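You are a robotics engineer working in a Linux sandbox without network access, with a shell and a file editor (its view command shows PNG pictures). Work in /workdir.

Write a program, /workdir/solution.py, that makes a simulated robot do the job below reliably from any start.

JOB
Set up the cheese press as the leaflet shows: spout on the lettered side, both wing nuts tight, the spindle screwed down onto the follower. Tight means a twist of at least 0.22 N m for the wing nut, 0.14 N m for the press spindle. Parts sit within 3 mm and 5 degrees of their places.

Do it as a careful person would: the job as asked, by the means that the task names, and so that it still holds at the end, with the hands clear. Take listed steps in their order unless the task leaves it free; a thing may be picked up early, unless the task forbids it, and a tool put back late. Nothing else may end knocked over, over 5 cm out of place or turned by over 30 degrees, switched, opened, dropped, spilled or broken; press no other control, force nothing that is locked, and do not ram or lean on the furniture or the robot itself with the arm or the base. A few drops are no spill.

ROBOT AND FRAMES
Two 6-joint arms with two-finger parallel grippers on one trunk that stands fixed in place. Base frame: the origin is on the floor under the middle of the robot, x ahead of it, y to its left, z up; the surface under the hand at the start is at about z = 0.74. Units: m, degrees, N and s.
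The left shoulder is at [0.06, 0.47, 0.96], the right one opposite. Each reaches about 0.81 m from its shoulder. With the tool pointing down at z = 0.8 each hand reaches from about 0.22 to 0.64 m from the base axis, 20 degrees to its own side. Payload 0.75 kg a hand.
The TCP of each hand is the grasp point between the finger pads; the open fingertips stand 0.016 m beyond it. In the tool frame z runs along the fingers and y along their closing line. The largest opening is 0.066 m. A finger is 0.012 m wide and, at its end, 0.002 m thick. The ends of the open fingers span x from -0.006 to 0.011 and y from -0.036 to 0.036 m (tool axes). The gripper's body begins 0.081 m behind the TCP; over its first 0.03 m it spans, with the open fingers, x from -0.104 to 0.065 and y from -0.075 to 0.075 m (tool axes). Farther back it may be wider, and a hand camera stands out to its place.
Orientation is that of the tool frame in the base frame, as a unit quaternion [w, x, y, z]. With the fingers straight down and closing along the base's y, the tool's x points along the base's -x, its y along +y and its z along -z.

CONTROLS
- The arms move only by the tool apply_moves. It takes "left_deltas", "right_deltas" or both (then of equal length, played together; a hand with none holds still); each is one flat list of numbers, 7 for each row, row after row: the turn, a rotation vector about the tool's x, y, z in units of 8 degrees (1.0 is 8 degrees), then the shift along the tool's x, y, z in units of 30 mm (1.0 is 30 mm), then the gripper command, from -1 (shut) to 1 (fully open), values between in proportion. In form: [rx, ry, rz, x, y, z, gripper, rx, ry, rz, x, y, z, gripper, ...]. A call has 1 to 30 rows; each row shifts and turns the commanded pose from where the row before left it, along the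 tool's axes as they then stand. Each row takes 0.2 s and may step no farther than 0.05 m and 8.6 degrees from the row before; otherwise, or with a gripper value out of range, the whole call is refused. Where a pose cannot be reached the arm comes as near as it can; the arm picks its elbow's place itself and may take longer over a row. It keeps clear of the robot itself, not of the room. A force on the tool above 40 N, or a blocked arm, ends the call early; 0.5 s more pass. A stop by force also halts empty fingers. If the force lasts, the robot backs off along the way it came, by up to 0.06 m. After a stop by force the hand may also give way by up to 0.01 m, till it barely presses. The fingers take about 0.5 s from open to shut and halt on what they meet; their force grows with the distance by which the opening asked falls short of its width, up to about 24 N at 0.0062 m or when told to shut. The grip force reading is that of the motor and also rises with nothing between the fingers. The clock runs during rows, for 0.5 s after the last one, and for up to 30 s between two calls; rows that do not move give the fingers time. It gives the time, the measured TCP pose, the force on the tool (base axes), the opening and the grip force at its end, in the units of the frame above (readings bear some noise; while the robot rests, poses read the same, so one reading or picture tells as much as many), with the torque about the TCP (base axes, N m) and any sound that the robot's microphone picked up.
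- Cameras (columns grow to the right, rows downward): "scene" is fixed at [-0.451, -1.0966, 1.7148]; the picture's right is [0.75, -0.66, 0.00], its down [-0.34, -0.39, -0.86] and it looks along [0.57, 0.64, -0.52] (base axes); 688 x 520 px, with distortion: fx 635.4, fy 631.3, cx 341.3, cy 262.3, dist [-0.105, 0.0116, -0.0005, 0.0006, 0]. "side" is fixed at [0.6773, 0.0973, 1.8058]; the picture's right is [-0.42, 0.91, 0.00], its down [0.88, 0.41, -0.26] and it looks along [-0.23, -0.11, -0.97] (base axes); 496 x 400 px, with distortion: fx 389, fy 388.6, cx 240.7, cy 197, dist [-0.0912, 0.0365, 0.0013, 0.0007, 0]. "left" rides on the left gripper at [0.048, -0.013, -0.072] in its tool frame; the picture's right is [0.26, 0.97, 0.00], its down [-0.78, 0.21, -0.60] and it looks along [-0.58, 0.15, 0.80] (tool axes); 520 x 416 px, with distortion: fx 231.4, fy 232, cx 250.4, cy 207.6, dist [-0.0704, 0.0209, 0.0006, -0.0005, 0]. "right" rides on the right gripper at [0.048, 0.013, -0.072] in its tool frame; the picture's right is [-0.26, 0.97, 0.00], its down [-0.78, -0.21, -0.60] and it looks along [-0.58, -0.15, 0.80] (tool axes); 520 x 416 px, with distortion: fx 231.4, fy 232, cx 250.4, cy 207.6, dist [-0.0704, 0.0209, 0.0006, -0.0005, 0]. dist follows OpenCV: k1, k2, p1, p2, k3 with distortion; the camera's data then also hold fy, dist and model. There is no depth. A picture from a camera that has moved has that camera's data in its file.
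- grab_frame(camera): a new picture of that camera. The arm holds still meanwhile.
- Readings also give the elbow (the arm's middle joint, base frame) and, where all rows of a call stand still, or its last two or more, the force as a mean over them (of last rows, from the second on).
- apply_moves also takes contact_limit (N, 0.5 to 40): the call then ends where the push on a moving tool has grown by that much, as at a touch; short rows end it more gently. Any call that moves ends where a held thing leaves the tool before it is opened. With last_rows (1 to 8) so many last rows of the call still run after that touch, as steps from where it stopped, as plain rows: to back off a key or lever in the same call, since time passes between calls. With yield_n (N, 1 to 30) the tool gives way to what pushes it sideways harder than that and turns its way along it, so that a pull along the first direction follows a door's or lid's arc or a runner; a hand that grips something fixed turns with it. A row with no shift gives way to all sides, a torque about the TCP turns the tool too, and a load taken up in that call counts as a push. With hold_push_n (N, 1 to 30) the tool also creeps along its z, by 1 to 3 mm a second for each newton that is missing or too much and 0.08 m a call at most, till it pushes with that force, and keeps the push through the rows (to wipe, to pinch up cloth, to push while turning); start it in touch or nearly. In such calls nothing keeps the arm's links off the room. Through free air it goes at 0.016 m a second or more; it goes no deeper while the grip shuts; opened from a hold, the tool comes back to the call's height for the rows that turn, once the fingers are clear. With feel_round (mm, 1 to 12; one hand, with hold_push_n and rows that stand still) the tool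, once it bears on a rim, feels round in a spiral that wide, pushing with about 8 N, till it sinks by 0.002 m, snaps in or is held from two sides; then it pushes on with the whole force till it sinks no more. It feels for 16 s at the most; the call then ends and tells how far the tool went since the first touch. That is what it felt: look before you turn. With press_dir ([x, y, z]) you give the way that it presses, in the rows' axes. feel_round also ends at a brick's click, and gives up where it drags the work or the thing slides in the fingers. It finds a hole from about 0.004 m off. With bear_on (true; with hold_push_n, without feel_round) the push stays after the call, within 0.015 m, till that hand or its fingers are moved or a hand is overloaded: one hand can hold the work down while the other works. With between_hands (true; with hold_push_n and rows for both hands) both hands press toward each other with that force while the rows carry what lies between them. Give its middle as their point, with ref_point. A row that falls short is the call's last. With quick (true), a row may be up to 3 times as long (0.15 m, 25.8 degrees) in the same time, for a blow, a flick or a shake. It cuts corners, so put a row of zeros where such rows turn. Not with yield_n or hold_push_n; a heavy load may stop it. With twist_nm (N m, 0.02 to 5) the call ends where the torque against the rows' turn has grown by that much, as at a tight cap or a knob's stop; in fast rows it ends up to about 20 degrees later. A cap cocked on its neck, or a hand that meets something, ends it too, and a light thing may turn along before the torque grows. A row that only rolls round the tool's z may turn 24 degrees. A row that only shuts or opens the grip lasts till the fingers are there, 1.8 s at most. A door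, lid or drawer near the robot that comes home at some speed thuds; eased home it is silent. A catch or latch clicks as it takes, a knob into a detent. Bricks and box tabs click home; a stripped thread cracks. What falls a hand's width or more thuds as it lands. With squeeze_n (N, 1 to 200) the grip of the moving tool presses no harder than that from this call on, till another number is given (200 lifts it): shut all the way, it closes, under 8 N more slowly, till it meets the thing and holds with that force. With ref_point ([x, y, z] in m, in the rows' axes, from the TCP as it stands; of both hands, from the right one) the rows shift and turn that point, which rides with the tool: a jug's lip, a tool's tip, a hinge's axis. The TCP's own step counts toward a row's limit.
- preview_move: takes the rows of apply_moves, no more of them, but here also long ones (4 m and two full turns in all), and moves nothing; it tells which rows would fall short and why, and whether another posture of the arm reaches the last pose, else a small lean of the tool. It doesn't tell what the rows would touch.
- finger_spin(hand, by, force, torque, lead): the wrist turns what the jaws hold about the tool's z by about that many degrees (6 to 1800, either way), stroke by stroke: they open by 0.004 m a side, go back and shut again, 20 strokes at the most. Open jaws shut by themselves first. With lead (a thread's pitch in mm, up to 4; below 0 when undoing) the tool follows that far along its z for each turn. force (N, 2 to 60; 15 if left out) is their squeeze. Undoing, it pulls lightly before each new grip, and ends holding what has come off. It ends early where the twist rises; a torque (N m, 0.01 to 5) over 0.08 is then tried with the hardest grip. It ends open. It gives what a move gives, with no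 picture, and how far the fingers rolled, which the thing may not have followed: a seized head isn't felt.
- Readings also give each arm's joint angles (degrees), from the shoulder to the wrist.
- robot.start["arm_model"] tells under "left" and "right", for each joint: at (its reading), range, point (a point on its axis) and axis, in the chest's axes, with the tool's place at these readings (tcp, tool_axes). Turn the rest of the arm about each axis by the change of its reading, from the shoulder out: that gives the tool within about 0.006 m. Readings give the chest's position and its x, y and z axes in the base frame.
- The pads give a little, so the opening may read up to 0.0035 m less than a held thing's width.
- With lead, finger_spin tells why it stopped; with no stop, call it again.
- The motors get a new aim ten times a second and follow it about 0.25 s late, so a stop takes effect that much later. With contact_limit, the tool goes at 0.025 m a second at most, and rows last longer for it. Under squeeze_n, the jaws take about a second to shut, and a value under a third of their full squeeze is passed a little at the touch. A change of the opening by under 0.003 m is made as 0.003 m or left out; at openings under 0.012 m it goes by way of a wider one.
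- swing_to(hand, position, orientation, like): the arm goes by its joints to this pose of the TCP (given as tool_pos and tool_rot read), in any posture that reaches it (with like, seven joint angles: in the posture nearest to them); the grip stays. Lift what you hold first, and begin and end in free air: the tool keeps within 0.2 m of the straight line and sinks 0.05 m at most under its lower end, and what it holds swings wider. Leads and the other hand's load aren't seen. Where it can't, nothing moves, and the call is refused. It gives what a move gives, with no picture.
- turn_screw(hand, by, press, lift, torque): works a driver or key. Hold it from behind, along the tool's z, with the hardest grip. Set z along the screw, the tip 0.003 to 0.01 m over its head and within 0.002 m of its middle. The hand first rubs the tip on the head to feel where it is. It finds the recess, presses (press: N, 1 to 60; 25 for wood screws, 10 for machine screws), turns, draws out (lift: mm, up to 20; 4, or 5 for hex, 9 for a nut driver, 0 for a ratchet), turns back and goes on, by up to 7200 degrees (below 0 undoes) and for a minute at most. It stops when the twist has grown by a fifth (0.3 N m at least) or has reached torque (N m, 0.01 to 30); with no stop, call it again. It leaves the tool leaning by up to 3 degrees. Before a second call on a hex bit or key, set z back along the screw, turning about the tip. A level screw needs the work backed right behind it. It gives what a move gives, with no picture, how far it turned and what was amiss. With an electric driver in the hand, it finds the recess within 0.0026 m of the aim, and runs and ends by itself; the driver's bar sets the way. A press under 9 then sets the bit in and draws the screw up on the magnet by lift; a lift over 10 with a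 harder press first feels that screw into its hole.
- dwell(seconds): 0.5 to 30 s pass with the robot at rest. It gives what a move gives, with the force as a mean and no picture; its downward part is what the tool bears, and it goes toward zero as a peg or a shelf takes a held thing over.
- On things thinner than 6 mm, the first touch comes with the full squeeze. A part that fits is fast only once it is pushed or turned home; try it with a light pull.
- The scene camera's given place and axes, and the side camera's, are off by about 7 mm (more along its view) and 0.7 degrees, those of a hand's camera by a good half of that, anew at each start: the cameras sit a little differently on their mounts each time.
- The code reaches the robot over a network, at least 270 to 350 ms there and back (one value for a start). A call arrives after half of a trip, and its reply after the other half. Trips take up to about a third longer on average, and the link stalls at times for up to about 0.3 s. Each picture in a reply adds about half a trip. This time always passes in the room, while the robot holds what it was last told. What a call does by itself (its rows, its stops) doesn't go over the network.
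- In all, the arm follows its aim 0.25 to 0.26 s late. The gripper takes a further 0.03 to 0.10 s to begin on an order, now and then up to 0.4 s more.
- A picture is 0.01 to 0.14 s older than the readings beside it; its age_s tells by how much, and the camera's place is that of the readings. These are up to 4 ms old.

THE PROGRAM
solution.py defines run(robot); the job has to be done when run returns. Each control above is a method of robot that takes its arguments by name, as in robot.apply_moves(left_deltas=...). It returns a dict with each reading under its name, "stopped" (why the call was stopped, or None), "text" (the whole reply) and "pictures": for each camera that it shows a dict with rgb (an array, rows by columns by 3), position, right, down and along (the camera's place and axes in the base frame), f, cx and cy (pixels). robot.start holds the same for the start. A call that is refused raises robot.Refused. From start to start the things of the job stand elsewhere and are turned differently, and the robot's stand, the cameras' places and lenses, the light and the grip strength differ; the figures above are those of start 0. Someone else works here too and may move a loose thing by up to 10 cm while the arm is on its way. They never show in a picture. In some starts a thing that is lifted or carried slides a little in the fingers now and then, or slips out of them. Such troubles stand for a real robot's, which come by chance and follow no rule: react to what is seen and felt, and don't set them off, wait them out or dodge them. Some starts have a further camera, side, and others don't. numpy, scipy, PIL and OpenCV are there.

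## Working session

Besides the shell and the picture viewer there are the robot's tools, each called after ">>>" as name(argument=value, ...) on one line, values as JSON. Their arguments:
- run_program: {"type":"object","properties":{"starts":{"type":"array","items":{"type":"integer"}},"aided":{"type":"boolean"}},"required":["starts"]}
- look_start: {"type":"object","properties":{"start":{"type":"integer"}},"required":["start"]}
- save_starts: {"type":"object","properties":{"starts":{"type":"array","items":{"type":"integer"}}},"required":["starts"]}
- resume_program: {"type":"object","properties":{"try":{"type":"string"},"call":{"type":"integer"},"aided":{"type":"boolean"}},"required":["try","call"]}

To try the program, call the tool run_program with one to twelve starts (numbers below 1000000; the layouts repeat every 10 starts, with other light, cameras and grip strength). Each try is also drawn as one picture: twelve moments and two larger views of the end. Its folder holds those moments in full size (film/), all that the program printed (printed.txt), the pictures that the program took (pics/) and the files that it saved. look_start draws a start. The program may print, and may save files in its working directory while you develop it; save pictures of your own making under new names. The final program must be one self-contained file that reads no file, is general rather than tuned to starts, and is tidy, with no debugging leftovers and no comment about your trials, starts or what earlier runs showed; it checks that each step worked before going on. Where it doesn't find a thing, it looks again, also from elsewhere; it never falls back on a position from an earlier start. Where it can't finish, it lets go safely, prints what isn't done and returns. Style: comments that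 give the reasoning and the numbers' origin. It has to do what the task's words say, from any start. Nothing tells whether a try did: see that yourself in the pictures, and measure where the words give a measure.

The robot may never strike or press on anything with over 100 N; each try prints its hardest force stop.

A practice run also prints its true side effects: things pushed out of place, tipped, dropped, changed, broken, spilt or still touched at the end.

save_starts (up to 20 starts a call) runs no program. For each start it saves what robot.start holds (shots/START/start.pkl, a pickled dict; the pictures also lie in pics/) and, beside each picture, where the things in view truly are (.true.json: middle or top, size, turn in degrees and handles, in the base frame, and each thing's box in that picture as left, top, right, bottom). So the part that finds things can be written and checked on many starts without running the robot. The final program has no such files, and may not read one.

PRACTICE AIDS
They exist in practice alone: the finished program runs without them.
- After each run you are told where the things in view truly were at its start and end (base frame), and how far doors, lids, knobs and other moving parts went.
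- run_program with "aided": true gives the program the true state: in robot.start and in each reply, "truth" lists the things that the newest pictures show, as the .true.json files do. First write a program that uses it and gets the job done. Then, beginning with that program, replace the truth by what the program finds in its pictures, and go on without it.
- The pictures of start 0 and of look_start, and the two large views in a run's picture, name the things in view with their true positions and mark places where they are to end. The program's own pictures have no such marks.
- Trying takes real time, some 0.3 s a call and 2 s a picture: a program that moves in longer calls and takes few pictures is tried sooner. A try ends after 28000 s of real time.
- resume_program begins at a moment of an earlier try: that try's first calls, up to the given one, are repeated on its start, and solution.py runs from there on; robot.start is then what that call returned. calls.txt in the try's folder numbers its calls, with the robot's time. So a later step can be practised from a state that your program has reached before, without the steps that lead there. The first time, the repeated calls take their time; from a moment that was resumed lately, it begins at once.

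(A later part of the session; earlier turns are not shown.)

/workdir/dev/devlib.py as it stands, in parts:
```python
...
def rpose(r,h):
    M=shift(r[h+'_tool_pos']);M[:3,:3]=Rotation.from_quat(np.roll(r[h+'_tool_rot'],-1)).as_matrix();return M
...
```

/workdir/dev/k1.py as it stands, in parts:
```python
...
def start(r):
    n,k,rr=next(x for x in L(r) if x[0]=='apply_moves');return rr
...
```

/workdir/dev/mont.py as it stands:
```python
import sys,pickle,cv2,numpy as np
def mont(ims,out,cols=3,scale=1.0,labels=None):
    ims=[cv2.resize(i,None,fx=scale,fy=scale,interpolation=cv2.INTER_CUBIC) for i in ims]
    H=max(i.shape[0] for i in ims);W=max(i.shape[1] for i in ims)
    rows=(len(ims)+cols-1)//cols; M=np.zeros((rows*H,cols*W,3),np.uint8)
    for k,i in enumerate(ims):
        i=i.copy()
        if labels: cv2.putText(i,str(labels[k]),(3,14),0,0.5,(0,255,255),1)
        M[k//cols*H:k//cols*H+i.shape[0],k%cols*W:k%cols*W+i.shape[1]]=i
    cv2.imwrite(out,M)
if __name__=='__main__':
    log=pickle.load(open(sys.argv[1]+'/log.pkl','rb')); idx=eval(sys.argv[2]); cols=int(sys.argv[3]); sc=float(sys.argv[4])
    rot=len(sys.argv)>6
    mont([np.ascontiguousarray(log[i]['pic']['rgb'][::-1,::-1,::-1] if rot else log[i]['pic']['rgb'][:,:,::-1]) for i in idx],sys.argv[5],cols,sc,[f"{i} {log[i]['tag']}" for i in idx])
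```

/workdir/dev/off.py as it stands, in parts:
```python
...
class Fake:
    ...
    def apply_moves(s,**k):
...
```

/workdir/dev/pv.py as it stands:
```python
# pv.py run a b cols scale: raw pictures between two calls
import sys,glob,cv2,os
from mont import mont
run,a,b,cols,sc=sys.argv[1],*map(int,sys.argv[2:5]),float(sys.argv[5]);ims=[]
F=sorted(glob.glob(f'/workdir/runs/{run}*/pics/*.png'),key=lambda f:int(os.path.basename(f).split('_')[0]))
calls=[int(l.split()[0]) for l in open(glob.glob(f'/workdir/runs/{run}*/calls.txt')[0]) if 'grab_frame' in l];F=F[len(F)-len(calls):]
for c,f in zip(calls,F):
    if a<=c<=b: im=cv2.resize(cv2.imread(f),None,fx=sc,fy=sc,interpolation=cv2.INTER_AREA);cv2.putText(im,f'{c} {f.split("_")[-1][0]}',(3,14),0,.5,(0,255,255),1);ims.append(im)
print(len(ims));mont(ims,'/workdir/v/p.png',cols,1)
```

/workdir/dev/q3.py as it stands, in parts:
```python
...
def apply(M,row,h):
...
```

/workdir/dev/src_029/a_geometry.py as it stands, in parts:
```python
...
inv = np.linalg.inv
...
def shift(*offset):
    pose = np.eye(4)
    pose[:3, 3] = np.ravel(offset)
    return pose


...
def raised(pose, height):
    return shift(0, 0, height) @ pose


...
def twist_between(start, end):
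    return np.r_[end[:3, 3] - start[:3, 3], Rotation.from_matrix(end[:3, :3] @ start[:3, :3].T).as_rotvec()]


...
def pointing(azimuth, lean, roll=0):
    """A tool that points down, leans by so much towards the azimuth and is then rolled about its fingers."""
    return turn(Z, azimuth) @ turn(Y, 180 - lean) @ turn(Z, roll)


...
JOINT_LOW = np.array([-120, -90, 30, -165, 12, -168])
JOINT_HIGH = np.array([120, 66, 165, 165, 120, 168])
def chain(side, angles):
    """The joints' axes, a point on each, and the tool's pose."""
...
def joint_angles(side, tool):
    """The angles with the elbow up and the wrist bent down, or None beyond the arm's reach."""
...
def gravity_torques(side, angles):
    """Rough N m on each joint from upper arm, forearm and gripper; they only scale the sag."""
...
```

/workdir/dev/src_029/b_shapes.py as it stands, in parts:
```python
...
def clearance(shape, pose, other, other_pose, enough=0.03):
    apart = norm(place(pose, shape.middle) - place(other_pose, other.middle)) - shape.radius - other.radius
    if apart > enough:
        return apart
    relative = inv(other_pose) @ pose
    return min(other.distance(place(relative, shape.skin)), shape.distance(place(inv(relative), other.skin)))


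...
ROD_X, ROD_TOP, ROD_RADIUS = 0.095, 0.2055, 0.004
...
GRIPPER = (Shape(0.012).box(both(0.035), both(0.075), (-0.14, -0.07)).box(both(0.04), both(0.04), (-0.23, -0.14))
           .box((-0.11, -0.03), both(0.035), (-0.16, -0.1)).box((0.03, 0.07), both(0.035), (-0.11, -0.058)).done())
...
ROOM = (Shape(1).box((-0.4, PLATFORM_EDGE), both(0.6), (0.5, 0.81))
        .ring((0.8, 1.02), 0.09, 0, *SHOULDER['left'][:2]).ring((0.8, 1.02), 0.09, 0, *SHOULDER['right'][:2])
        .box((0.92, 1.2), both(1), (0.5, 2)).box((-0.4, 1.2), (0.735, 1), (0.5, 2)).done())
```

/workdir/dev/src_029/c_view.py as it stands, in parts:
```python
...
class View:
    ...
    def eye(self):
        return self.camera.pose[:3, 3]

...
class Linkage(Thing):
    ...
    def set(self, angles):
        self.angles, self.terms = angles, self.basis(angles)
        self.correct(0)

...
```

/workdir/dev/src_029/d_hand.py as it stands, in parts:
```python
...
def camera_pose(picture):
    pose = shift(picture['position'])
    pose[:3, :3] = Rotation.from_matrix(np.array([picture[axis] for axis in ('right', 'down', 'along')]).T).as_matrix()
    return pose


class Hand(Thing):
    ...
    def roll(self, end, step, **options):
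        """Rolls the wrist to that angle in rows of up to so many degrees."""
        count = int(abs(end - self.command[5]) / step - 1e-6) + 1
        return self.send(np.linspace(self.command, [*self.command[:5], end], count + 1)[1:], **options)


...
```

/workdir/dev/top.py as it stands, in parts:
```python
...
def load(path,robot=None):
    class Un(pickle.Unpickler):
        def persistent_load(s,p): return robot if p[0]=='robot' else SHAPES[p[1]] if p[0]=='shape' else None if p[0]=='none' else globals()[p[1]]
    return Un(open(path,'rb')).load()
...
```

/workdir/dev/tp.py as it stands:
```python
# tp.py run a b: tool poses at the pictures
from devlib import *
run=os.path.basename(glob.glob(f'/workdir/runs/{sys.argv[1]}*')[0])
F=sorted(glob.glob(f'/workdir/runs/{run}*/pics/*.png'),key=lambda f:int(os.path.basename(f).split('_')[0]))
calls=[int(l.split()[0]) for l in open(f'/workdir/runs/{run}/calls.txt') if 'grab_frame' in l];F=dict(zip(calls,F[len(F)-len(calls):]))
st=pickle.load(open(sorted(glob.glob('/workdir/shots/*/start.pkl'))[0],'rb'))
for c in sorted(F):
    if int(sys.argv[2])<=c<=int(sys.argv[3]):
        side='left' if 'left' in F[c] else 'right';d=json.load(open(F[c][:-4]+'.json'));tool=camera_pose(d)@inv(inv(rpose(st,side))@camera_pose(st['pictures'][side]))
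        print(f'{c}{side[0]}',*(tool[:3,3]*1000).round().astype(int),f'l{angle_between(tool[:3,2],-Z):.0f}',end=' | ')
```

```bash
cd /workdir/dev; python3 tp.py 029_start86 640 735; echo; python3 pv.py 029_start86 660 731 4 0.8
```

```text
642r 390 -543 780 l2 | 646r 393 -543 800 l2 | 649r 268 14 986 l91 | 651l 236 114 1022 l44 | 653r 267 10 974 l90 | 654l 236 114 1022 l44 | 656r 266 12 964 l90 | 657l 236 113 1022 l44 | 660r 267 12 964 l91 | 661l 236 113 1022 l44 | 664r 268 13 964 l90 | 665l 236 113 1022 l44 | 667r 268 12 964 l90 | 668l 236 113 1023 l44 | 671r 268 12 963 l91 | 672l 236 113 1023 l44 | 675r 267 13 965 l93 | 676l 236 113 1023 l44 | 679r 266 13 963 l95 | 680l 236 113 1023 l44 | 683r 265 11 967 l94 | 684l 236 113 1023 l44 | 689r 265 12 957 l94 | 690l 236 113 1023 l44 | 720r 266 11 956 l93 | 721l 236 113 1023 l44 | 729r 263 21 981 l2 | 731r 298 -105 1088 l13 | 733r 263 18 979 l2 | 735r 301 -103 1088 l14 | 
20
```

View /workdir/v/p.png

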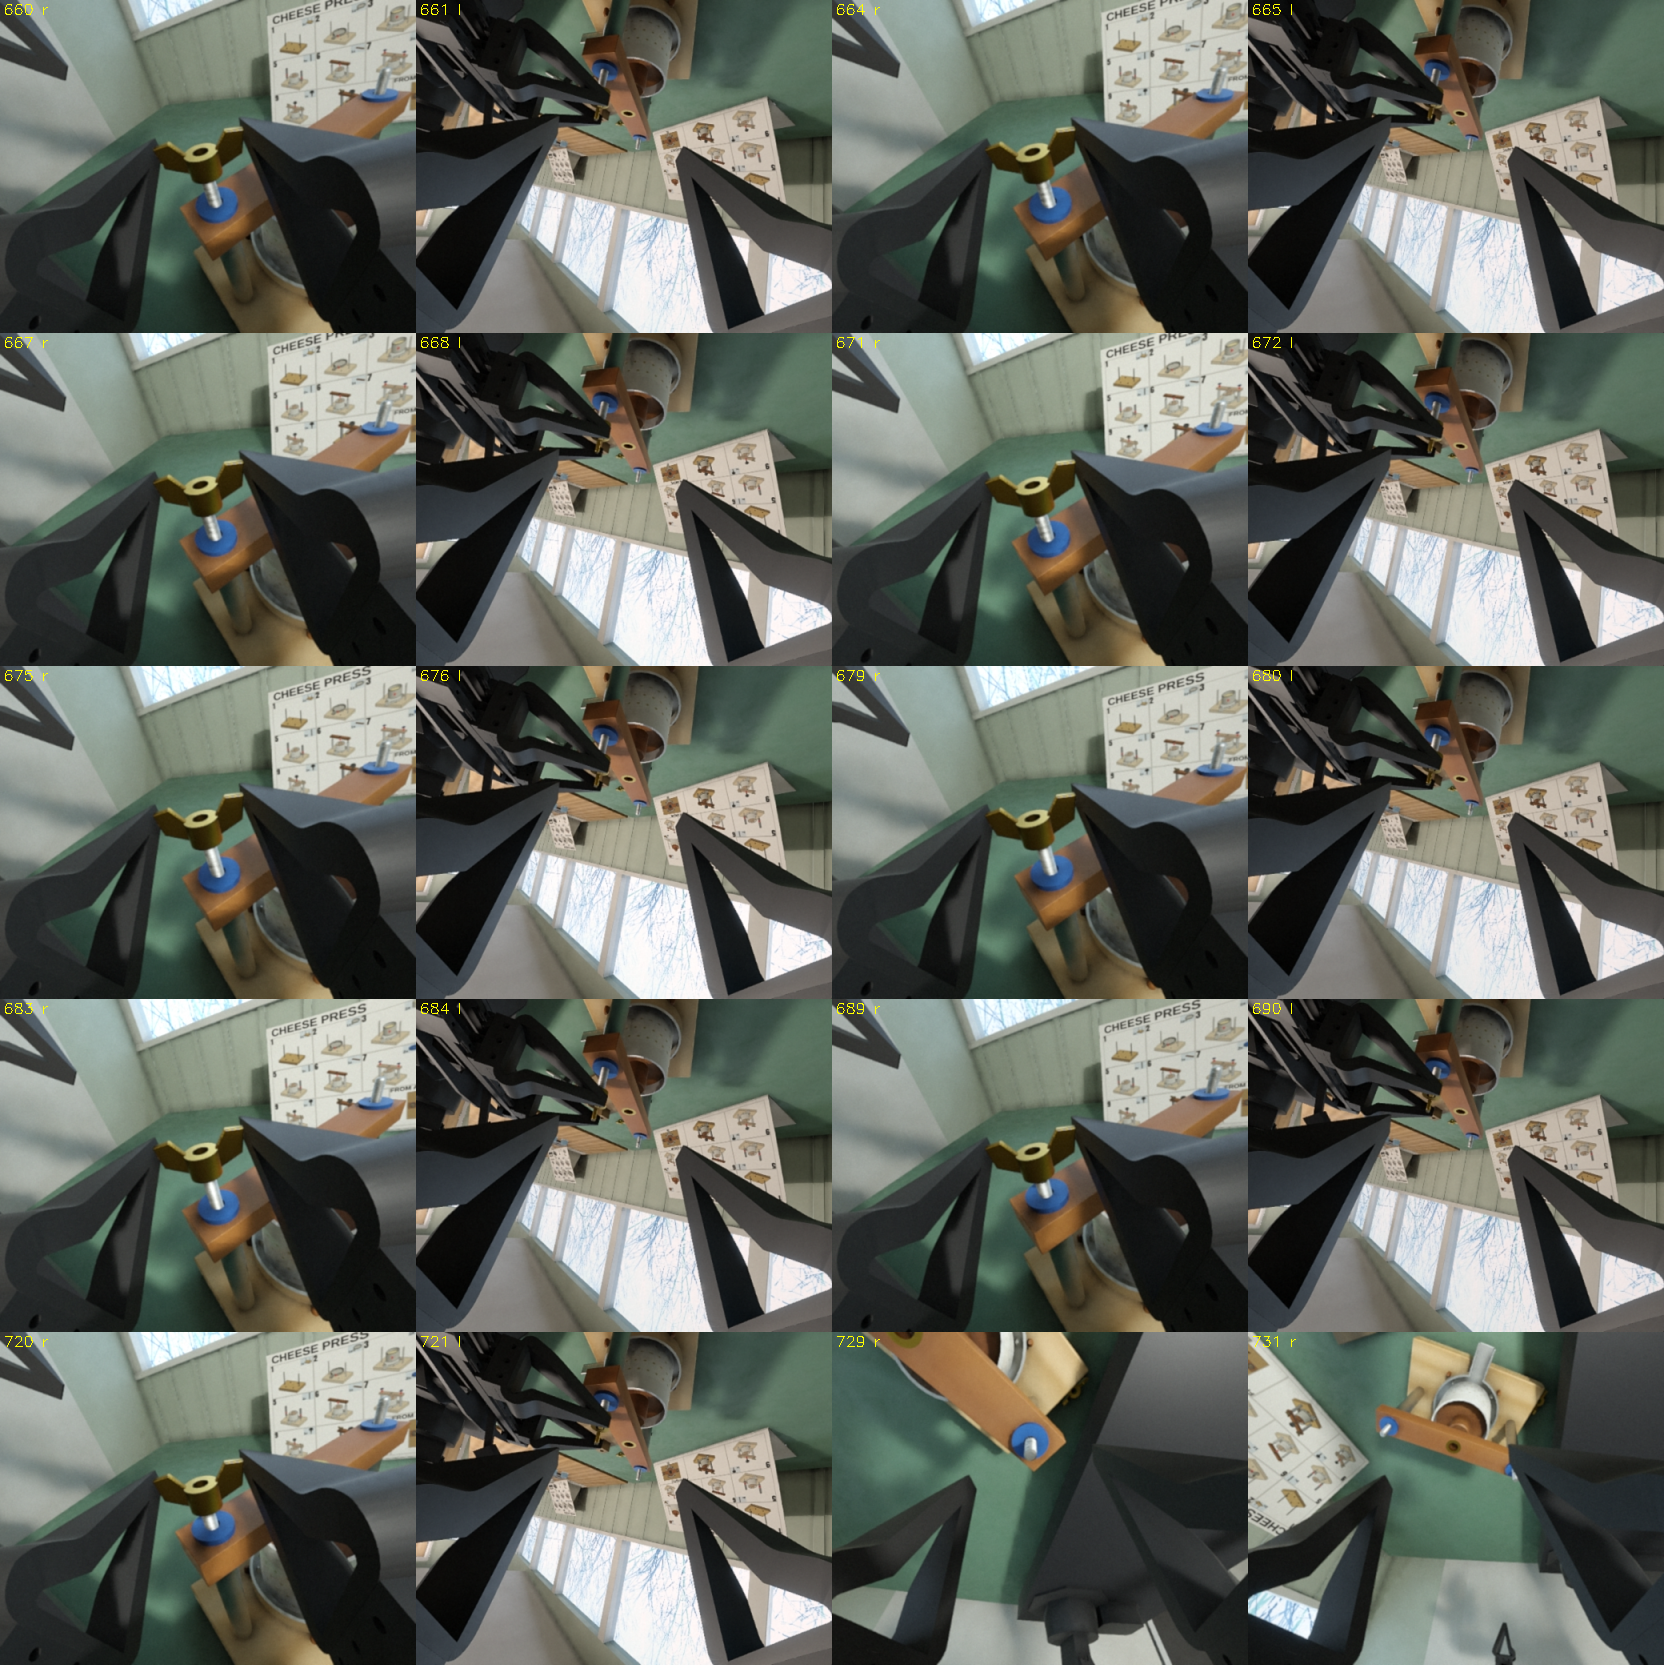

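```bash
cd /workdir; cat runs/030_start86/solution.py; tail -14 runs/030_start86/calls.txt; head -3 runs/030_start86/calls.txt; ls runs/029_start86/pics | awk -F_ '$1>740 && $1<800' | grep png | tr '\n' ' '; cat src/i_parts.py; sed -n 1,140p src/f_scene.py
```

```text
def run(robot):
    for camera in ('left', 'right'):
        r = robot.grab_frame(camera=camera)
        print([(t['centre'], t['tilt']) for t in r.get('truth', []) if t['name'] == 'wing nut'])
    print({k: v for k, v in robot.start.items() if k.startswith('right')})
714 1443.2 s apply_moves
715 1444.8 s apply_moves
716 1446.2 s apply_moves
717 1447.8 s apply_moves
718 1449.3 s apply_moves
719 1450.8 s apply_moves
720 1451.2 s grab_frame
721 1452.2 s grab_frame
722 1453.9 s apply_moves
723 1455.2 s apply_moves
724 1457.5 s apply_moves
725 1458.8 s apply_moves
726 1459.2 s grab_frame
727 1459.8 s grab_frame
1 5.2 s apply_moves
2 8.3 s apply_moves
3 8.7 s grab_frame
742_right.png 743_left.png 773_right.png 774_left.png 783_right.png 785_right.png 787_right.png 789_right.png 791_right.png 793_right.png 796_left.png 798_left.png # ------------------------------------------------------------ grasps of the parts

AZIMUTHS = range(0, 360, 15)
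YAWS = [turn(Z, azimuth) for azimuth in AZIMUTHS]


def wall_grasps(radius, rim, depth, bearings, opening):
    """Pinches of a round wall. The tool leans along the wall, so that both pads lie flat on it."""
    return [Grasp(turn(Z, bearing) @ shift(radius, 0, rim - depth) @ pointing(side, lean, roll) @ shift(-PAD_X, 0, 0),
                  0.002, opening, (lean / 45) ** 2 + roll / 600)
            for bearing in bearings for side in (-90, 90) for lean in range(0, 50, 8) for roll in (0, 180)]


def round_grasps(heights, leans, width, opening, easy=90):
    return [Grasp(shift(0, 0, height) @ pointing(azimuth, lean, roll) @ shift(-PAD_X, 0, 0), width, opening,
                  (lean / easy) ** 2 + roll / 600)
            for height in heights for azimuth in AZIMUTHS for lean in leans for roll in (0, 180)]


# A tube may sit tighter on its rod than the pads hold it, so it is taken so deep that the palm can push on its top.
PALM = 0.081
GRASPS = {
    # The tray's spout leaves it at a bearing of -90 degrees, and its nubs stand on the diagonals.
    'tray': wall_grasps(0.0604, 0.0198, -0.001, [bearing for bearing in range(-60, 241, 15) if bearing % 90 != 45], 0.02),
    'mold': wall_grasps(0.0464, 0.085, 0.004, AZIMUTHS, 0.02),
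    'follower': round_grasps([0.036], range(0, 90, 8), 0.035, 0.052),
    'tube': round_grasps([TUBE_LENGTH - PALM + 0.006], range(0, 15, 2), 0.0185, 0.04, 8),
    'crossbar': [Grasp(shift(0, 0, 0.02) @ pointing(azimuth, lean) @ turn(X, cant) @ shift(-PAD_X, 0, 0), 0.033, 0.052,
                       (lean / 40) ** 2 + abs(cant) / 8, Y)
                 for azimuth in (0, 180) for lean in range(-32, 33, 8) for cant in (0, -6, 6, -12, 12)],
    # Only the fingers' last 4 to 6 mm hold the flat washer.
    'washer': [grasp._replace(local=grasp.local @ shift(0, 0, depth - TIP), price=grasp.price - 200 * depth)
               for grasp in round_grasps([WASHER_HEIGHT / 2], range(0, 30, 5), 0.025, 0.04, 20)
               for depth in (0.004, 0.0025, 0.001)]}
# To turn a part, the wrist's axis has to be its own. A firm grip that is a millimetre off would shake the base and
# what lies on it. So the fingers stay 2.5 mm off the nut's hub and push its wings, and only just hold the knob.
NUT_TURNS = [Grasp(shift(0, 0, 0.005 + TIP) @ pointing(azimuth, 0), 0.022, 0.058, 0) for azimuth in (0, 180)]
SPINDLE_TURNS = [Grasp(shift(0, 0, 0.057 + TIP) @ pointing(azimuth, 0), 0.039, 0.058, 0) for azimuth in range(0, 360, 45)]

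# Ways to pinch a part that lies on its side: a point, the closing line, the width, by how much the fingertips may
# pass that point and by how much they must, a price, and the turns about z and the cants that the tool may have against
# that line. At no price, the part can be turned upright and put in its place. The dear ones are for a nut that lies
# against an edge or nearly out of reach, and for a spindle whose knob is out of reach.
Pinch = namedtuple('Pinch', 'point line width most least price swings cants', defaults=[0.5, [0], (0, -10, 10)])
PINCHES = {'nut': [Pinch(0.018 * Z, X, 0.044, 0.012, 0.003, 0), Pinch(0.016 * Z, X, 0.043, 0.008, 0.002),
                   Pinch(0.007 * Z, Z, 0.0145, 0.012, 0.003), Pinch(0.007 * Z, Y, 0.017, 0.012, 0, 2, (0, -20, 20)),
                   Pinch(0.007 * Z, Z, 0.0145, 0.003, -0.005, 4, (0, -20, 20), range(-36, 37, 12))],
           'spindle': [Pinch(0.0637 * Z, Z, 0.02, -0.007, -0.012),
                       *[Pinch(z * Z, yaw[:3, 0], width, 0.012, 0.003, price) for yaw in YAWS[:12:3]
                         for z, width, price in ((0.064, 0.04, 0), (0.034, 0.01, 3), (0.012, 0.008, 4))]],
           'tube': [Pinch(TUBE_LENGTH / 2 * Z, yaw[:3, 0], 0.0185, 0.012, 0.004) for yaw in YAWS[:12]],
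           'crossbar': [Pinch(0.01 * Z, Z, 0.02, -0.002, -0.008), Pinch(0.01 * Z, Y, 0.033, 0.002, -0.003)],
           'tray': [Pinch(np.array([0, -0.088, 0.011]), X, 0.026, 0.008, 0.002)]}


def grasps_of(thing, dearest):
    """The thing's own grasps, and pinches from above up to that price; these lean about their closing line."""
    floor, grasps = place(thing.pose, thing.shape.skin)[:, 2].min(), list(GRASPS.get(thing.name, []))
    for pinch in PINCHES.get(thing.name, []):
        line, opening = thing.pose[:3, :3] @ pinch.line, pinch.width + 0.016
        # A nut that rests on its wings slopes by 36 degrees.
        if pinch.price > dearest or abs(90 - angle_between(line, Z)) > max(pinch.cants) + 14 or thing.name in GRASPS and not lies(thing):
            continue
        for side, swing, lean, cant in itertools.product((-90, 90), pinch.swings, range(-50, 51, 5), pinch.cants):
            tool = shift(place(thing.pose, pinch.point)) @ pointing(heading(line) + side + swing, lean) @ turn(X, cant)
            tool, fingers = tool @ shift(-PAD_X, 0, pinch.most - TIP), fingers_shape(opening)
            back = max(0, floor + 0.0012 - place(tool, fingers.skin)[:, 2].min()) / -tool[2, 2]
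            local, askew = inv(thing.pose) @ tool @ shift(0, 0, -back), norm(np.cross(line, tool[:3, 1]))
            short = back + askew * pinch.width / 2
            if askew < 0.56 and pinch.most - short > pinch.least and thing.shape.distance(place(local, fingers.skin)) > 0:
                price = pinch.price + (lean / 50) ** 2 + 3 * askew + 200 * short * (pinch.least < 0 < pinch.most)
                grasps.append(Grasp(local, pinch.width, opening, price, pinch.line))
    return grasps


# ---------------------------------------------------------------- planning

def strain(side, tool):
    """Near 0 for a pose that the arm takes with ease, 1 at a joint's limit, infinite beyond."""
    angles = joint_angles(side, tool)
    margins = -1 if angles is None else np.minimum(angles - JOINT_LOW, JOINT_HIGH - angles)
    return np.exp(-margins / 15).sum() if np.min(margins) > 3 else np.inf


def cheapest(options):
    """Of (rough cost, function for the rest of the cost, result), the result that costs least, or None."""
    least, best = np.inf, None
    for rough, rest, result in sorted(options, key=lambda option: option[0]):
        if rough >= least:
            break
        cost = rough + rest()
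        if cost < least:
            least, best = cost, result
    return best


def rest_angles(side):
    """Drawn in and high, beside the work."""
    return joint_angles(side, shift(SHOULDER[side] + [0.24, 0, 0.1]) @ pointing(0, 0))


class Planner:
    """Knows what stands where, and finds free poses and ways for the hands."""

    def __init__(self, robot):
        self.robot, self.belief, self.things, self.tips = robot, Filter(), [], []
        self.hands = self.left, self.right = [Hand(robot, self.belief, side) for side in ('left', 'right')]
        self.left.partner, self.right.partner = self.right, self.left
        self.chance = np.random.default_rng(0)

    def obstacles(self, hand, ignore=(), other_hand=True):
        other = hand.partner
        return ([(thing.shape, thing.pose) for thing in self.things if thing is not hand.held and thing not in ignore]
                + [(ROOM, np.eye(4))] + [(GRIPPER, other.pose), (fingers_shape(round(other.gap, 3)), other.pose)] * other_hand)

    def room_at(self, hand, angles, obstacles, gap=None, load=None):
        """The least clearance of gripper, forearm, fingers and load (a shape and its pose in the tool frame).

        The gripper's size is known less well than the fingers' is, so 8 mm are taken off its clearance."""
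        _, pivots, tool = chain(hand.side, angles + hand.parent.basis(angles) @ hand.parent.errors)
        tool = tool @ hand.local
        parts = [(GRIPPER, tool, 0.008), (fingers_shape(round(hand.gap if gap is None else gap, 3)), tool, 0)]
        if load:
            parts.append((load[0], tool @ load[1], 0))
        forearm = np.linspace(pivots[2], pivots[3], 12)
        least = min(place(pose, shape.skin)[:, 2].min() - TABLE for shape, pose, _ in parts)
        for other, other_pose in obstacles:
            least = min(least, other.distance(place(inv(other_pose), forearm)) - 0.045,
                        *[clearance(shape, pose, other, other_pose) - doubt for shape, pose, doubt in parts])
        return least

    def way_to(self, hand, goal):
        """A free way in joint space: straight if it can be, else by one or two points that lie higher."""
        obstacles, start = self.obstacles(hand), hand.angles
        load = hand.held and (hand.held.shape, hand.held.local)
        room = functools.partial(self.room_at, hand, obstacles=obstacles, load=load)
        ends = [(chain(hand.side, angles)[2][:3, 3], room(angles)) for angles in (start, goal)]

        def free(angles):
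            # 2 cm cover what the arm cuts off its corners; near the ends there is only what the ends have.
            here = chain(hand.side, angles)[2][:3, 3]
            return room(angles) > min(0.02, *[0.7 * least - 0.002 + 0.1 * norm(here - point) for point, least in ends])

        def higher(angles, height, back=0):
            tool = shift(0, 0, height) @ chain(hand.side, angles)[2] @ shift(0, 0, -back)
            for inwards in np.arange(0, 0.3, 0.02):
                result = hand.aim(shift(inwards * (SHOULDER[hand.side] - tool[:3, 3]) * [1, 1, 0]) @ tool)
                if result is not None:
                    return result
            return angles

        plain = [[], *[[higher((start + goal) / 2, h)] for h in (0.05, 0.12)],
                 *[[higher(start, a), higher(goal, b)] for a, b in itertools.product((0.04, 0.1, 0.2), repeat=2)]]
        # Between the robot and the press, only about one of a hundred such ways is free.
        chancy = ([np.clip(higher(end, *self.chance.uniform(0, [0.25, 0.12])) + self.chance.normal(0, [12, 10, 12, 10, 10, 20]),
                           JOINT_LOW, JOINT_HIGH) for end in (start, goal)] for _ in range(1000))
        for stops in itertools.chain(plain, chancy):
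            path = subdivided([start, *stops, goal], hand.side)
            if all(map(free, stops + path[2::3] + path[1::3] + path[::3])):
                return path
        return None

    def travel(self, hand, goal):
        """Goes to a pose, or to motor angles, round whatever stands between."""
        angles = hand.aim(goal) if goal.ndim == 2 else goal
        path = None if angles is None else self.way_to(hand, angles)
        if path is None:
            raise Trouble(f'no free way for the {hand.side} hand')
        # Shorter first and last steps, so that neither the arm nor its load is jerked.
        path = [(2 * hand.angles + path[0]) / 3, *path[:-1], (2 * path[-1] + [hand.angles, *path][-2]) / 3, path[-1]]
        stopped = hand.follow(path)
        if stopped:
            raise Trouble(f'the {hand.side} hand was stopped on its way: {stopped}')
```

```bash
cd /workdir/dev; cat > /tmp/q.py <<'E'
from devlib import *
st=pickle.load(open(sorted(glob.glob('/workdir/shots/*/start.pkl'))[0],'rb'))
import cv2
for f in ['029_start86/pics/%d_right'%k for k in (705,712,719,723,727,731,735,742,773)]+['030_start86/pics/781_right']:
    d=json.load(open('/workdir/runs/'+f+'.json'));side='right'
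    tool=camera_pose(d)@inv(inv(rpose(st,side))@camera_pose(st['pictures'][side]))
    a=joint_angles('right',tool)
    print(f,tool[:3,3].round(4),tool[:3,2].round(3),a.round(1) if a is not None else None, chain('right',a)[1][3].round(3))
a=cv2.imread('/workdir/runs/030_start86/pics/781_right.png');b=cv2.imread('/workdir/runs/030_start86/pics/780_left.png')
cv2.imwrite('/workdir/v/p.png',np.hstack([a,b]))
print(JOINT_LOW,JOINT_HIGH,ROD_TOP)
E
cp /tmp/q.py q86.py; python3 q86.py; grep -n -A8 "^ROOM" ../src/*.py; grep -n -B3 -A10 "^GRIPPER" ../src/*.py
```

```text
029_start86/pics/705_right [0.2672 0.0103 0.974 ] [ 0.901  0.434 -0.003] [  86.    27.9  110.  -112.8   70.4  -39.6] [ 0.087 -0.076  0.975]
029_start86/pics/712_right [0.2673 0.0121 0.9637] [0.897 0.442 0.015] [  85.9   29.9  110.  -114.6   71.7  -36.7] [ 0.088 -0.076  0.961]
029_start86/pics/719_right [0.2679 0.0121 0.9637] [0.896 0.444 0.003] [  85.8   29.5  110.1 -114.3   70.9  -37.4] [ 0.089 -0.077  0.963]
029_start86/pics/723_right [0.2684 0.0123 0.9634] [0.894 0.448 0.021] [  85.7   30.   110.2 -115.5   71.8  -36. ] [ 0.09  -0.077  0.959]
029_start86/pics/727_right [0.267  0.0126 0.9652] [0.896 0.441 0.057] [  85.9   31.   109.8 -116.3   74.1  -35.4] [ 0.088 -0.075  0.954]
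029_start86/pics/731_right [0.2657 0.0134 0.9634] [0.89  0.448 0.083] [  85.9   32.   109.9 -117.8   75.6  -34.7] [ 0.088 -0.076  0.947]
029_start86/pics/735_right [0.2649 0.0114 0.9668] [0.899 0.434 0.064] [  86.3   31.   109.8 -115.9   74.9  -35.9] [ 0.085 -0.075  0.954]
029_start86/pics/742_right [0.2651 0.0116 0.9567] [0.897 0.437 0.069] [  86.2   32.5  109.8 -116.6   75.6  -34.6] [ 0.086 -0.076  0.943]
029_start86/pics/773_right [0.266  0.0111 0.9558] [0.897 0.437 0.059] [  86.1   32.3  110.  -116.4   75.   -34.7] [ 0.087 -0.076  0.944]
030_start86/pics/781_right [0.2585 0.0054 1.0649] [0.901 0.394 0.182] [  87.3   21.2  107.9 -115.3   77.1  -45.4] [ 0.079 -0.073  1.029]
[-120  -90   30 -165   12 -168] [120  66 165 165 120 168] 0.2055
../src/b_shapes.py:269:ROOM = (Shape(1).box((-0.4, PLATFORM_EDGE), both(0.6), (0.5, 0.81))
../src/b_shapes.py-270-        .ring((0.8, 1.02), 0.09, 0, *SHOULDER['left'][:2]).ring((0.8, 1.02), 0.09, 0, *SHOULDER['right'][:2])
../src/b_shapes.py-271-        .box((0.92, 1.2), both(1), (0.5, 2)).box((-0.4, 1.2), (0.735, 1), (0.5, 2)).done())
../src/b_shapes.py-272-
../src/b_shapes.py-273-
../src/b_shapes.py-261-
../src/b_shapes.py-262-
../src/b_shapes.py-263-# The gripper behind the fingers: rail, motor, the bracket on one side and the camera on the other.
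../src/b_shapes.py:264:GRIPPER = (Shape(0.012).box(both(0.035), both(0.075), (-0.14, -0.07)).box(both(0.04), both(0.04), (-0.23, -0.14))
../src/b_shapes.py-265-           .box((-0.11, -0.03), both(0.035), (-0.16, -0.1)).box((0.03, 0.07), both(0.035), (-0.11, -0.058)).done())
../src/b_shapes.py-266-
../src/b_shapes.py-267-# What belongs to the robot's place: its platform, the arms' feet, and the walls behind the table and on its left.
../src/b_shapes.py-268-PLATFORM_EDGE = 0.185
../src/b_shapes.py-269-ROOM = (Shape(1).box((-0.4, PLATFORM_EDGE), both(0.6), (0.5, 0.81))
../src/b_shapes.py-270-        .ring((0.8, 1.02), 0.09, 0, *SHOULDER['left'][:2]).ring((0.8, 1.02), 0.09, 0, *SHOULDER['right'][:2])
../src/b_shapes.py-271-        .box((0.92, 1.2), both(1), (0.5, 2)).box((-0.4, 1.2), (0.735, 1), (0.5, 2)).done())
../src/b_shapes.py-272-
../src/b_shapes.py-273-
```

View /workdir/v/p.png

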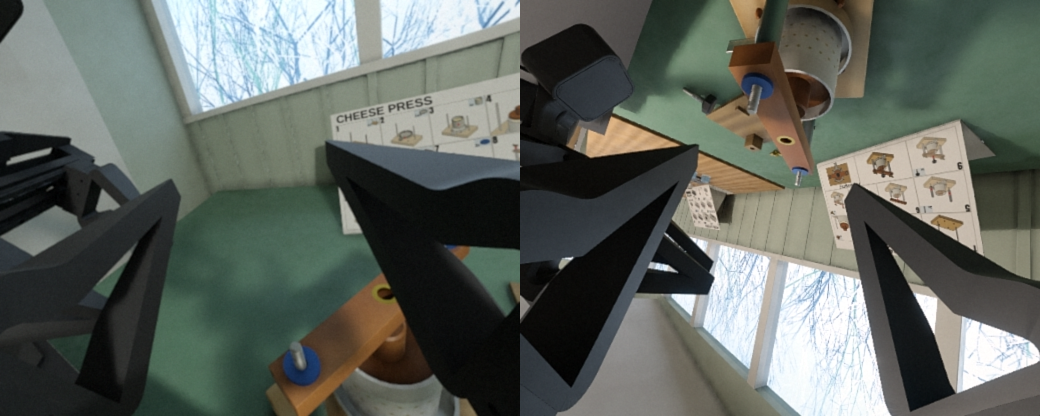

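```bash
cd /workdir; cat > solution.py <<'E'
import numpy as np
from scipy.spatial.transform import Rotation as R
def run(robot):
    r = robot.start
    print('START', r['text'][:700])
    def rot(r): return R.from_quat(np.roll(r['right_tool_rot'], -1))
    def rows(r, d, n=1):
        s = rot(r).inv().apply(d) / 0.03 / n
        return [0, 0, 0, *map(float, s), 1] * n
    print('PREVIEW', robot.preview_move(right_deltas=rows(r, [0, 0, -0.16], 16)))
    r = robot.apply_moves(right_deltas=rows(r, [0, 0, -0.07], 4))
    keys = set(r)
    for k in range(8):
        r = robot.apply_moves(right_deltas=rows(r, [0, 0, -0.01], 2))
        print(k, r['right_tool_pos'], r['right_wrist_force'], r['stopped'], {k: r[k] for k in set(r) - keys}, '|', [l for l in r['text'].splitlines() if not l.startswith(('left_', 'right_', 'chest'))])
    for k in range(4):
        r = robot.apply_moves(right_deltas=rows(r, [0, 0, 0.01], 2))
        print('up', k, r['right_tool_pos'], r['right_wrist_force'], r['stopped'])
    print(keys)
E
```

```text
(no output)
```

>>> resume_program(try="029_start86", call=725)

```text
start 86: the program ran to its end; ended at 1476 s after 14 calls; force stops 0; side effects: none; picture: runs/031_start86/film.png
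truly, at the start (base frame, m): cheese press base middle [0.547, 0.009, 0.843], turned -90.0 degrees; whey tray middle [0.5, 0.284, 0.75], turned -93.0 degrees; cheese mold middle [0.458, 0.433, 0.782], turned 146.0 degrees; wooden follower middle [0.743, 0.368, 0.762], turned -85.0 degrees; crossbar middle [0.379, 0.051, 0.75], turned -106.0 degrees; pillar tube middle [0.524, -0.21, 0.812], turned -94.0 degrees; press washer middle [0.412, -0.203, 0.762], turned -94.0 degrees; pillar tube middle [0.52, -0.279, 0.812], turned -94.0 degrees; press washer middle [0.408, -0.272, 0.762], turned -94.0 degrees; wing nut middle [0.356, -0.416, 0.749], turned 89.0 degrees; wing nut middle [0.621, -0.389, 0.749], turned 61.0 degrees; press spindle middle [0.316, -0.319, 0.754], turned 147.0 degrees; press parts board middle [0.464, -0.286, 0.762], turned -94.0 degrees
truly, at the end (base frame, m): cheese press base middle [0.342, -0.023, 0.843], turned -31.0 degrees; whey tray middle [0.33, -0.042, 0.785], turned -31.0 degrees; cheese mold middle [0.341, -0.022, 0.821], turned 178.0 degrees; wooden follower middle [0.342, -0.022, 0.859], turned 164.0 degrees; crossbar middle [0.342, -0.023, 0.91], turned 149.0 degrees; pillar tube middle [0.423, -0.072, 0.837], turned -109.0 degrees; press washer middle [0.423, -0.072, 0.922], turned -36.0 degrees; pillar tube middle [0.26, 0.027, 0.837], turned -96.0 degrees; press washer middle [0.261, 0.026, 0.922], turned -125.0 degrees; wing nut middle [0.204, 0.0, 0.751], turned -119.0 degrees; wing nut middle [0.621, -0.389, 0.749], turned 61.0 degrees; press spindle middle [0.316, -0.319, 0.754], turned 147.0 degrees
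r as the arm can: row 2 (row 2: the arm would meet the robot's body; short by 0.006 m and 0.0 degrees)", "right joints allow a turn about the tool's z of: [0.0, 0.0]"]
4 [0.2584, 0.0055, 0.9681] [-1.3, -5.6, 6.6] None {'right hand out of reach, approached as far as the arm can': "row 1 (row 1: the arm would meet the robot's body; short by 0.005 m and 0.0 degrees)"} | ['t: 1467.4', "right hand out of reach, approached as far as the arm can: row 1 (row 1: the arm would meet the robot's body; short by 0.005 m and 0.0 degrees)", "right joints allow a turn about the tool's z of: [0.0, 0.0]"]
5 [0.2583, 0.0056, 0.9682] [-0.9, -4.6, 6.3] None {'right hand out of reach, approached as far as the arm can': "row 1 (row 1: the arm would meet the robot's body; short by 0.005 m and 0.0 degrees)"} | ['t: 1468.5', "right hand out of reach, approached as far as the arm can: row 1 (row 1: the arm would meet the robot's body; short by 0.005 m and 0.0 degrees)", "right joints allow a turn about the tool's z of: [0.0, 0.0]"]
6 [0.2582, 0.0058, 0.9682] [-0.2, -5.1, 5.5] None {'right hand out of reach, approached as far as the arm can': "row 1 (row 1: the arm would meet the robot's body; short by 0.005 m and 0.0 degrees)"} | ['t: 1469.6', "right hand out of reach, approached as far as the arm can: row 1 (row 1: the arm would meet the robot's body; short by 0.005 m and 0.0 degrees)", "right joints allow a turn about the tool's z of: [0.0, 0.0]"]
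7 [0.258, 0.006, 0.9682] [-1.1, -4.6, 4.7] None {'right hand out of reach, approached as far as the arm can': "row 1 (row 1: the arm would meet the robot's body; short by 0.005 m and 0.0 degrees)"} | ['t: 1470.8', "right hand out of reach, approached as far as the arm can: row 1 (row 1: the arm would meet the robot's body; short by 0.005 m and 0.0 degrees)", "right joints allow a turn about the tool's z of: [0.0, 0.0]"]
up 0 [0.2583, 0.0064, 0.968] [0.3, 3.0, -2.2] None
up 1 [0.2582, 0.0073, 0.9751] [0.5, 4.5, -5.1] None
up 2 [0.2582, 0.0076, 0.9852] [-0.8, 4.1, -4.4] None
up 3 [0.2584, 0.0076, 0.9954] [0.8, 5.0, -3.5] None
{'text', 'left_elbow', 'right_tool_rot', 'left_ft_torque', 'chest position', 'right_finger_gap', 'left_joint angles', 'right_joint angles', 'left_wrist_force', "right joints allow a turn about the tool's z of", 'right_wrist_force', 'left_tool_pos', 'right_finger_force', 'stopped', 't', 'left_finger_force', 'chest axes', 'left_tool_rot', 'pictures', 'right_ft_torque', 'right_elbow', 'right_tool_pos', 'left_finger_gap'}
```

```bash
cd /workdir; grep -a PREVIEW runs/031_start86/printed.txt | cut -c1-1500; cat dev/build.sh; cat dev/final.py | head -40; grep -n "def clearance" -A12 src/b_shapes.py; grep -n "def pointing" -A8 src/a_geometry.py; grep -n "ROOM\|PLATFORM_EDGE" src/*.py; cat src/l_run.py
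```

```text
PREVIEW {'stopped': None, 'text': "right hand would fall short: row 11, 12, 13, 14, 15, 16 (row 11: the arm would meet the robot's body; short by 0.006 m and 0.0 degrees; no clear posture reaches the last pose from here; it does with the tool turned by [-12.0, 27.0, 1.0] degrees about the base axes)", 'right hand would fall short': "row 11, 12, 13, 14, 15, 16 (row 11: the arm would meet the robot's body; short by 0.006 m and 0.0 degrees; no clear posture reaches the last pose from here; it does with the tool turned by [-12.0, 27.0, 1.0] degrees about the base axes)", 'pictures': {}}
#!/bin/sh
# usage: build.sh [experiment file]  -> dev solution.py
cd /workdir; cat src/*.py dev/draw.py dev/tail.py "$@" > solution.py; python3 -m py_compile solution.py
python3 dev/lint.py
# builds the final solution.py: the sources without the development log lines
import glob,re,ast,sys
lines=''.join(open(f).read() for f in sorted(glob.glob('/workdir/src/*.py'))).split('\n')
text='\n'.join(l for l in lines if not l.strip().startswith('say(') and not l.endswith('#dev')).rstrip()+'\n'
text=re.sub(r'\n{4,}','\n\n\n',text)
out=sys.argv[1] if len(sys.argv)>1 else '/workdir/solution.py'
open(out,'w').write(text);tree=ast.parse(text)
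for f in ast.walk(tree):
    if isinstance(f,ast.FunctionDef):
        names=[n for n in ast.walk(f) if isinstance(n,ast.Name)]
        loaded={n.id for n in names if isinstance(n.ctx,ast.Load)}
        idle=({n.id for n in names if isinstance(n.ctx,ast.Store)}|{a.arg for a in f.args.args})-loaded-{'_','self'}
        if idle: print('unused in',f.name,idle)
print(len(text.split('\n')),'lines; longest',max(map(len,text.split('\n'))))
121:def clearance(shape, pose, other, other_pose, enough=0.03):
122-    apart = norm(place(pose, shape.middle) - place(other_pose, other.middle)) - shape.radius - other.radius
123-    if apart > enough:
124-        return apart
125-    relative = inv(other_pose) @ pose
126-    return min(other.distance(place(relative, shape.skin)), shape.distance(place(inv(relative), other.skin)))
127-
128-
129-# The parts' sizes, measured in close pictures. Each has its origin in the middle of its underside, z up.
130-ROD_X, ROD_TOP, ROD_RADIUS = 0.095, 0.2055, 0.004
131-BASE_HALF, BASE_TOP = (0.12, 0.08), 0.035
132-TUBE_LENGTH, BAR_HEIGHT, WASHER_HEIGHT, SPINDLE_LENGTH = 0.124, 0.02, 0.004, 0.074
133-BOARD_TOP, SPOUT_LENGTH = 0.01, 0.1046
77:def pointing(azimuth, lean, roll=0):
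78-    """A tool that points down, leans by so much towards the azimuth and is then rolled about its fingers."""
79-    return turn(Z, azimuth) @ turn(Y, 180 - lean) @ turn(Z, roll)
80-
81-
82-# -------------------------------------------------------------- kinematics
83-# Link lengths and joint ranges are those of robot.start["arm_model"]. The six angles are waist, shoulder,
84-# elbow, forearm roll, wrist pitch and wrist roll. The left arm reads its three roll joints with the other sign.
85-
src/b_shapes.py:268:PLATFORM_EDGE = 0.185
src/b_shapes.py:269:ROOM = (Shape(1).box((-0.4, PLATFORM_EDGE), both(0.6), (0.5, 0.81))
src/f_scene.py:39:                + [(ROOM, np.eye(4))] + [(GRIPPER, other.pose), (fingers_shape(round(other.gap, 3)), other.pose)] * other_hand)
src/h_drag.py:32:    return np.minimum(np.hypot(*out).min(1), rear - PLATFORM_EDGE if platform else np.inf)
src/j_job.py:29:            rooms = np.min([near.query(outlines)[0], outlines[..., 0] - PLATFORM_EDGE, 0.7 - abs(outlines[..., 1])], (0, 2))
# --------------------------------------------------------------------- the job

# A scene that is not as it should be can also leave a search or a fit with nothing to work on.
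FAULTS = Trouble, ArithmeticError, LookupError, TypeError, ValueError, cv2.error


class Job(Assembler):
    def let_go(self, hand):
        """Empties the hand: it lays down what it holds, or opens and rises from what it touches."""
        thing = hand.held
        if thing and not thing.lost:
            hand.relax()
            hand.lift(0.02)
            spots = self.free_spots([hand], thing, [yaw @ thing.picked_at for yaw in YAWS[::2]])
            self.put_down(hand, min(spots, key=lambda spot: sum(strain(hand.side, raised(spot, height) @ inv(thing.local))
                                                                for height in (0, HOVER))))
        elif thing:
            hand.held = None
            self.attach(thing, None, NUDGED, raised(thing.pose, TABLE - thing.pose[2, 3]))
        if hand.gap < 0.06:
            hand.relax()
            hand.grip(hand.gap + 0.016)
            hand.lift(0.03)
            hand.grip(FULL_GAP)

    def insist(self, step, *arguments):
        """Tries a step up to eight times, each time with empty hands and after finding what has got lost."""
        for left in reversed(range(8)):
            try:
                for hand in self.hands:
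                    self.let_go(hand)
                for thing in self.things:
                    if thing.lost:
                        self.recover(thing)
                return step(*arguments)
            except FAULTS as trouble:
                say('TROUBLE', trouble, '' if isinstance(trouble, Trouble) else traceback.format_exc())
                if not left:
                    raise
                print(f'Trying again, since {trouble}.')

    def bring_nearer(self):
        """A laden base is only dragged if it has to be, since the stack creeps on it."""
        tray, mold, follower = (self.named(kind)[0] for kind in STACK)
        if too_far_from_right(self.rods()[None])[0] > UPRIGHT_LIMIT - UPRIGHT_REACH:
            self.bring_near(too_far_from_right)
            for part in (tray, mold):
                self.belief.fade(part, 1, spread([2, 2, 0], [0, 0, 1]))
            for hand in self.hands:
                self.withdraw(hand.partner)
                self.look_at(hand, mold, side=Z + SHOULDER[hand.side][1] * Y)
        if self.misfit(mold) > 0.8 or follower.parent is not self.base:
            self.set_in(follower)

    def steps(self):
        """The leaflet's steps: what is done, how, the kind of part that is needed, and further arguments."""
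        yield 'find the parts', self.survey, None
        yield 'read the lettering', self.read_lettering, None
        yield 'bring the base within reach', self.bring_near, None, too_far_from_both
        for kind in STACK:
            yield f'set the {kind} in', self.set_in, kind
        yield 'bring the rods within reach', self.bring_nearer, None
        for rod in (0, 1):
            yield f'put tube {rod + 1} on', self.slip_on, 'tube', rod, BASE_TOP, TUBE_LENGTH
        yield 'put the crossbar on', self.slip_on, 'crossbar', None, TUBE_TOP, BAR_HEIGHT
        for rod in (0, 1):
            yield f'put washer {rod + 1} on', self.slip_on, 'washer', rod, BAR_TOP, WASHER_HEIGHT
        for rod in (0, 1):
            yield f'screw wing nut {rod + 1} tight', self.screw_on, 'nut', rod, NUT
        yield 'screw the spindle down', self.screw_on, 'spindle', None, SPINDLE

    def do(self, step, kind, *arguments):
        """Of two like parts, the nearer one comes first."""
        spare = [thing for thing in self.named(kind) if not thing.parent]
        spare.sort(key=lambda thing: norm(thing.pose[:3, 3] - SHOULDER['right']))
        self.insist(step, *spare[:1], *arguments)

    def clear_away(self):
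        for action, hand in itertools.product((self.let_go, self.withdraw), self.hands):
            with contextlib.suppress(*FAULTS):
                action(hand)


def run(robot):
    job = Job(robot)
    steps = list(job.steps())
    try:
        while steps:
            job.do(*steps[0][1:])
            print(f'Done: {steps.pop(0)[0]}.')
        print('The cheese press is set up.')
    except FAULTS as trouble:
        print(f'Stopped, since {trouble}. Not done: ' + '; '.join(step[0] for step in steps) + '.')
    finally:
        job.clear_away()
```

```bash
cd /workdir; cat > /tmp/probe.py <<'E'

def run(robot):
    import re, pickle
    r = robot.start
    rng = np.random.default_rng(1)
    here = shift(r['right_tool_pos']); here[:3, :3] = Rotation.from_quat(np.roll(r['right_tool_rot'], -1)).as_matrix()
    def row(a, b):
        s = twist_between(np.eye(4), inv(a) @ b)
        return [*np.degrees(s[3:]) / 8, *s[:3] / 0.03, 1]
    def settle_pose():
        r = robot.dwell(seconds=0.5)
        p = shift(r['right_tool_pos']); p[:3, :3] = Rotation.from_quat(np.roll(r['right_tool_rot'], -1)).as_matrix()
        return p
    a0 = joint_angles('right', here)
    t = gravity_torques('right', a0)
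    cmd = chain('right', a0 - (np.array([0, 0.45, 0.45, 0, 0, 0]) + np.array([0, 0.07, 0, 2, 0.5, 0]) * t))[2]
    out = []
    while len(out) < 160:
        lean = rng.choice([rng.uniform(0, 60), rng.uniform(80, 95)])
        top = shift(rng.uniform(0.19, 0.33), rng.uniform(-0.25, 0.12), 1.04) @ pointing(rng.uniform(-30, 110) if lean > 70 else rng.uniform(0, 360), lean, rng.choice([0, 180]) if lean > 70 else rng.uniform(0, 360))
        levels = [raised(top, -0.01 * k) for k in range(29)]
        angles = [joint_angles('right', p) for p in levels]
        if any(a is None or (a < JOINT_LOW + 2).any() or (a > JOINT_HIGH - 2).any() for a in angles[:20]):
            continue
        if clearance(GRIPPER, levels[-1], ROOM, np.eye(4), 1) > 0.05:
            continue
        rows = row(cmd, top)
        for a, b in zip(levels, levels[1:]):
            rows += row(a, b)
        try:
            text = robot.preview_move(right_deltas=[float(x) for x in rows])['text']
        except robot.Refused as e:
            text = 'REFUSED ' + str(e)
        out.append((top, text))
    pickle.dump(out, open('probe.pkl', 'wb'))
    print(len(out))
E
cat src/a_geometry.py src/b_shapes.py /tmp/probe.py > solution.py; python3 -m py_compile solution.py
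```

```text
(no output)
```

>>> resume_program(try="029_start86", call=725)

```text
start 86: the program ran to its end; ended at 1525 s after 160 calls; force stops 0; side effects: none; picture: runs/032_start86/film.png
truly, at the start (base frame, m): cheese press base middle [0.547, 0.009, 0.843], turned -90.0 degrees; whey tray middle [0.5, 0.284, 0.75], turned -93.0 degrees; cheese mold middle [0.458, 0.433, 0.782], turned 146.0 degrees; wooden follower middle [0.743, 0.368, 0.762], turned -85.0 degrees; crossbar middle [0.379, 0.051, 0.75], turned -106.0 degrees; pillar tube middle [0.524, -0.21, 0.812], turned -94.0 degrees; press washer middle [0.412, -0.203, 0.762], turned -94.0 degrees; pillar tube middle [0.52, -0.279, 0.812], turned -94.0 degrees; press washer middle [0.408, -0.272, 0.762], turned -94.0 degrees; wing nut middle [0.356, -0.416, 0.749], turned 89.0 degrees; wing nut middle [0.621, -0.389, 0.749], turned 61.0 degrees; press spindle middle [0.316, -0.319, 0.754], turned 147.0 degrees; press parts board middle [0.464, -0.286, 0.762], turned -94.0 degrees
truly, at the end (base frame, m): cheese press base middle [0.342, -0.023, 0.843], turned -31.0 degrees; whey tray middle [0.33, -0.042, 0.785], turned -31.0 degrees; cheese mold middle [0.341, -0.022, 0.821], turned 178.0 degrees; wooden follower middle [0.342, -0.022, 0.859], turned 164.0 degrees; crossbar middle [0.342, -0.023, 0.91], turned 149.0 degrees; pillar tube middle [0.423, -0.072, 0.837], turned -109.0 degrees; press washer middle [0.423, -0.072, 0.922], turned -36.0 degrees; pillar tube middle [0.26, 0.027, 0.837], turned -96.0 degrees; press washer middle [0.261, 0.026, 0.922], turned -125.0 degrees; wing nut middle [0.204, 0.0, 0.751], turned -119.0 degrees; wing nut middle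 [0.621, -0.389, 0.749], turned 61.0 degrees; press spindle middle [0.316, -0.319, 0.754], turned 147.0 degrees
160
```

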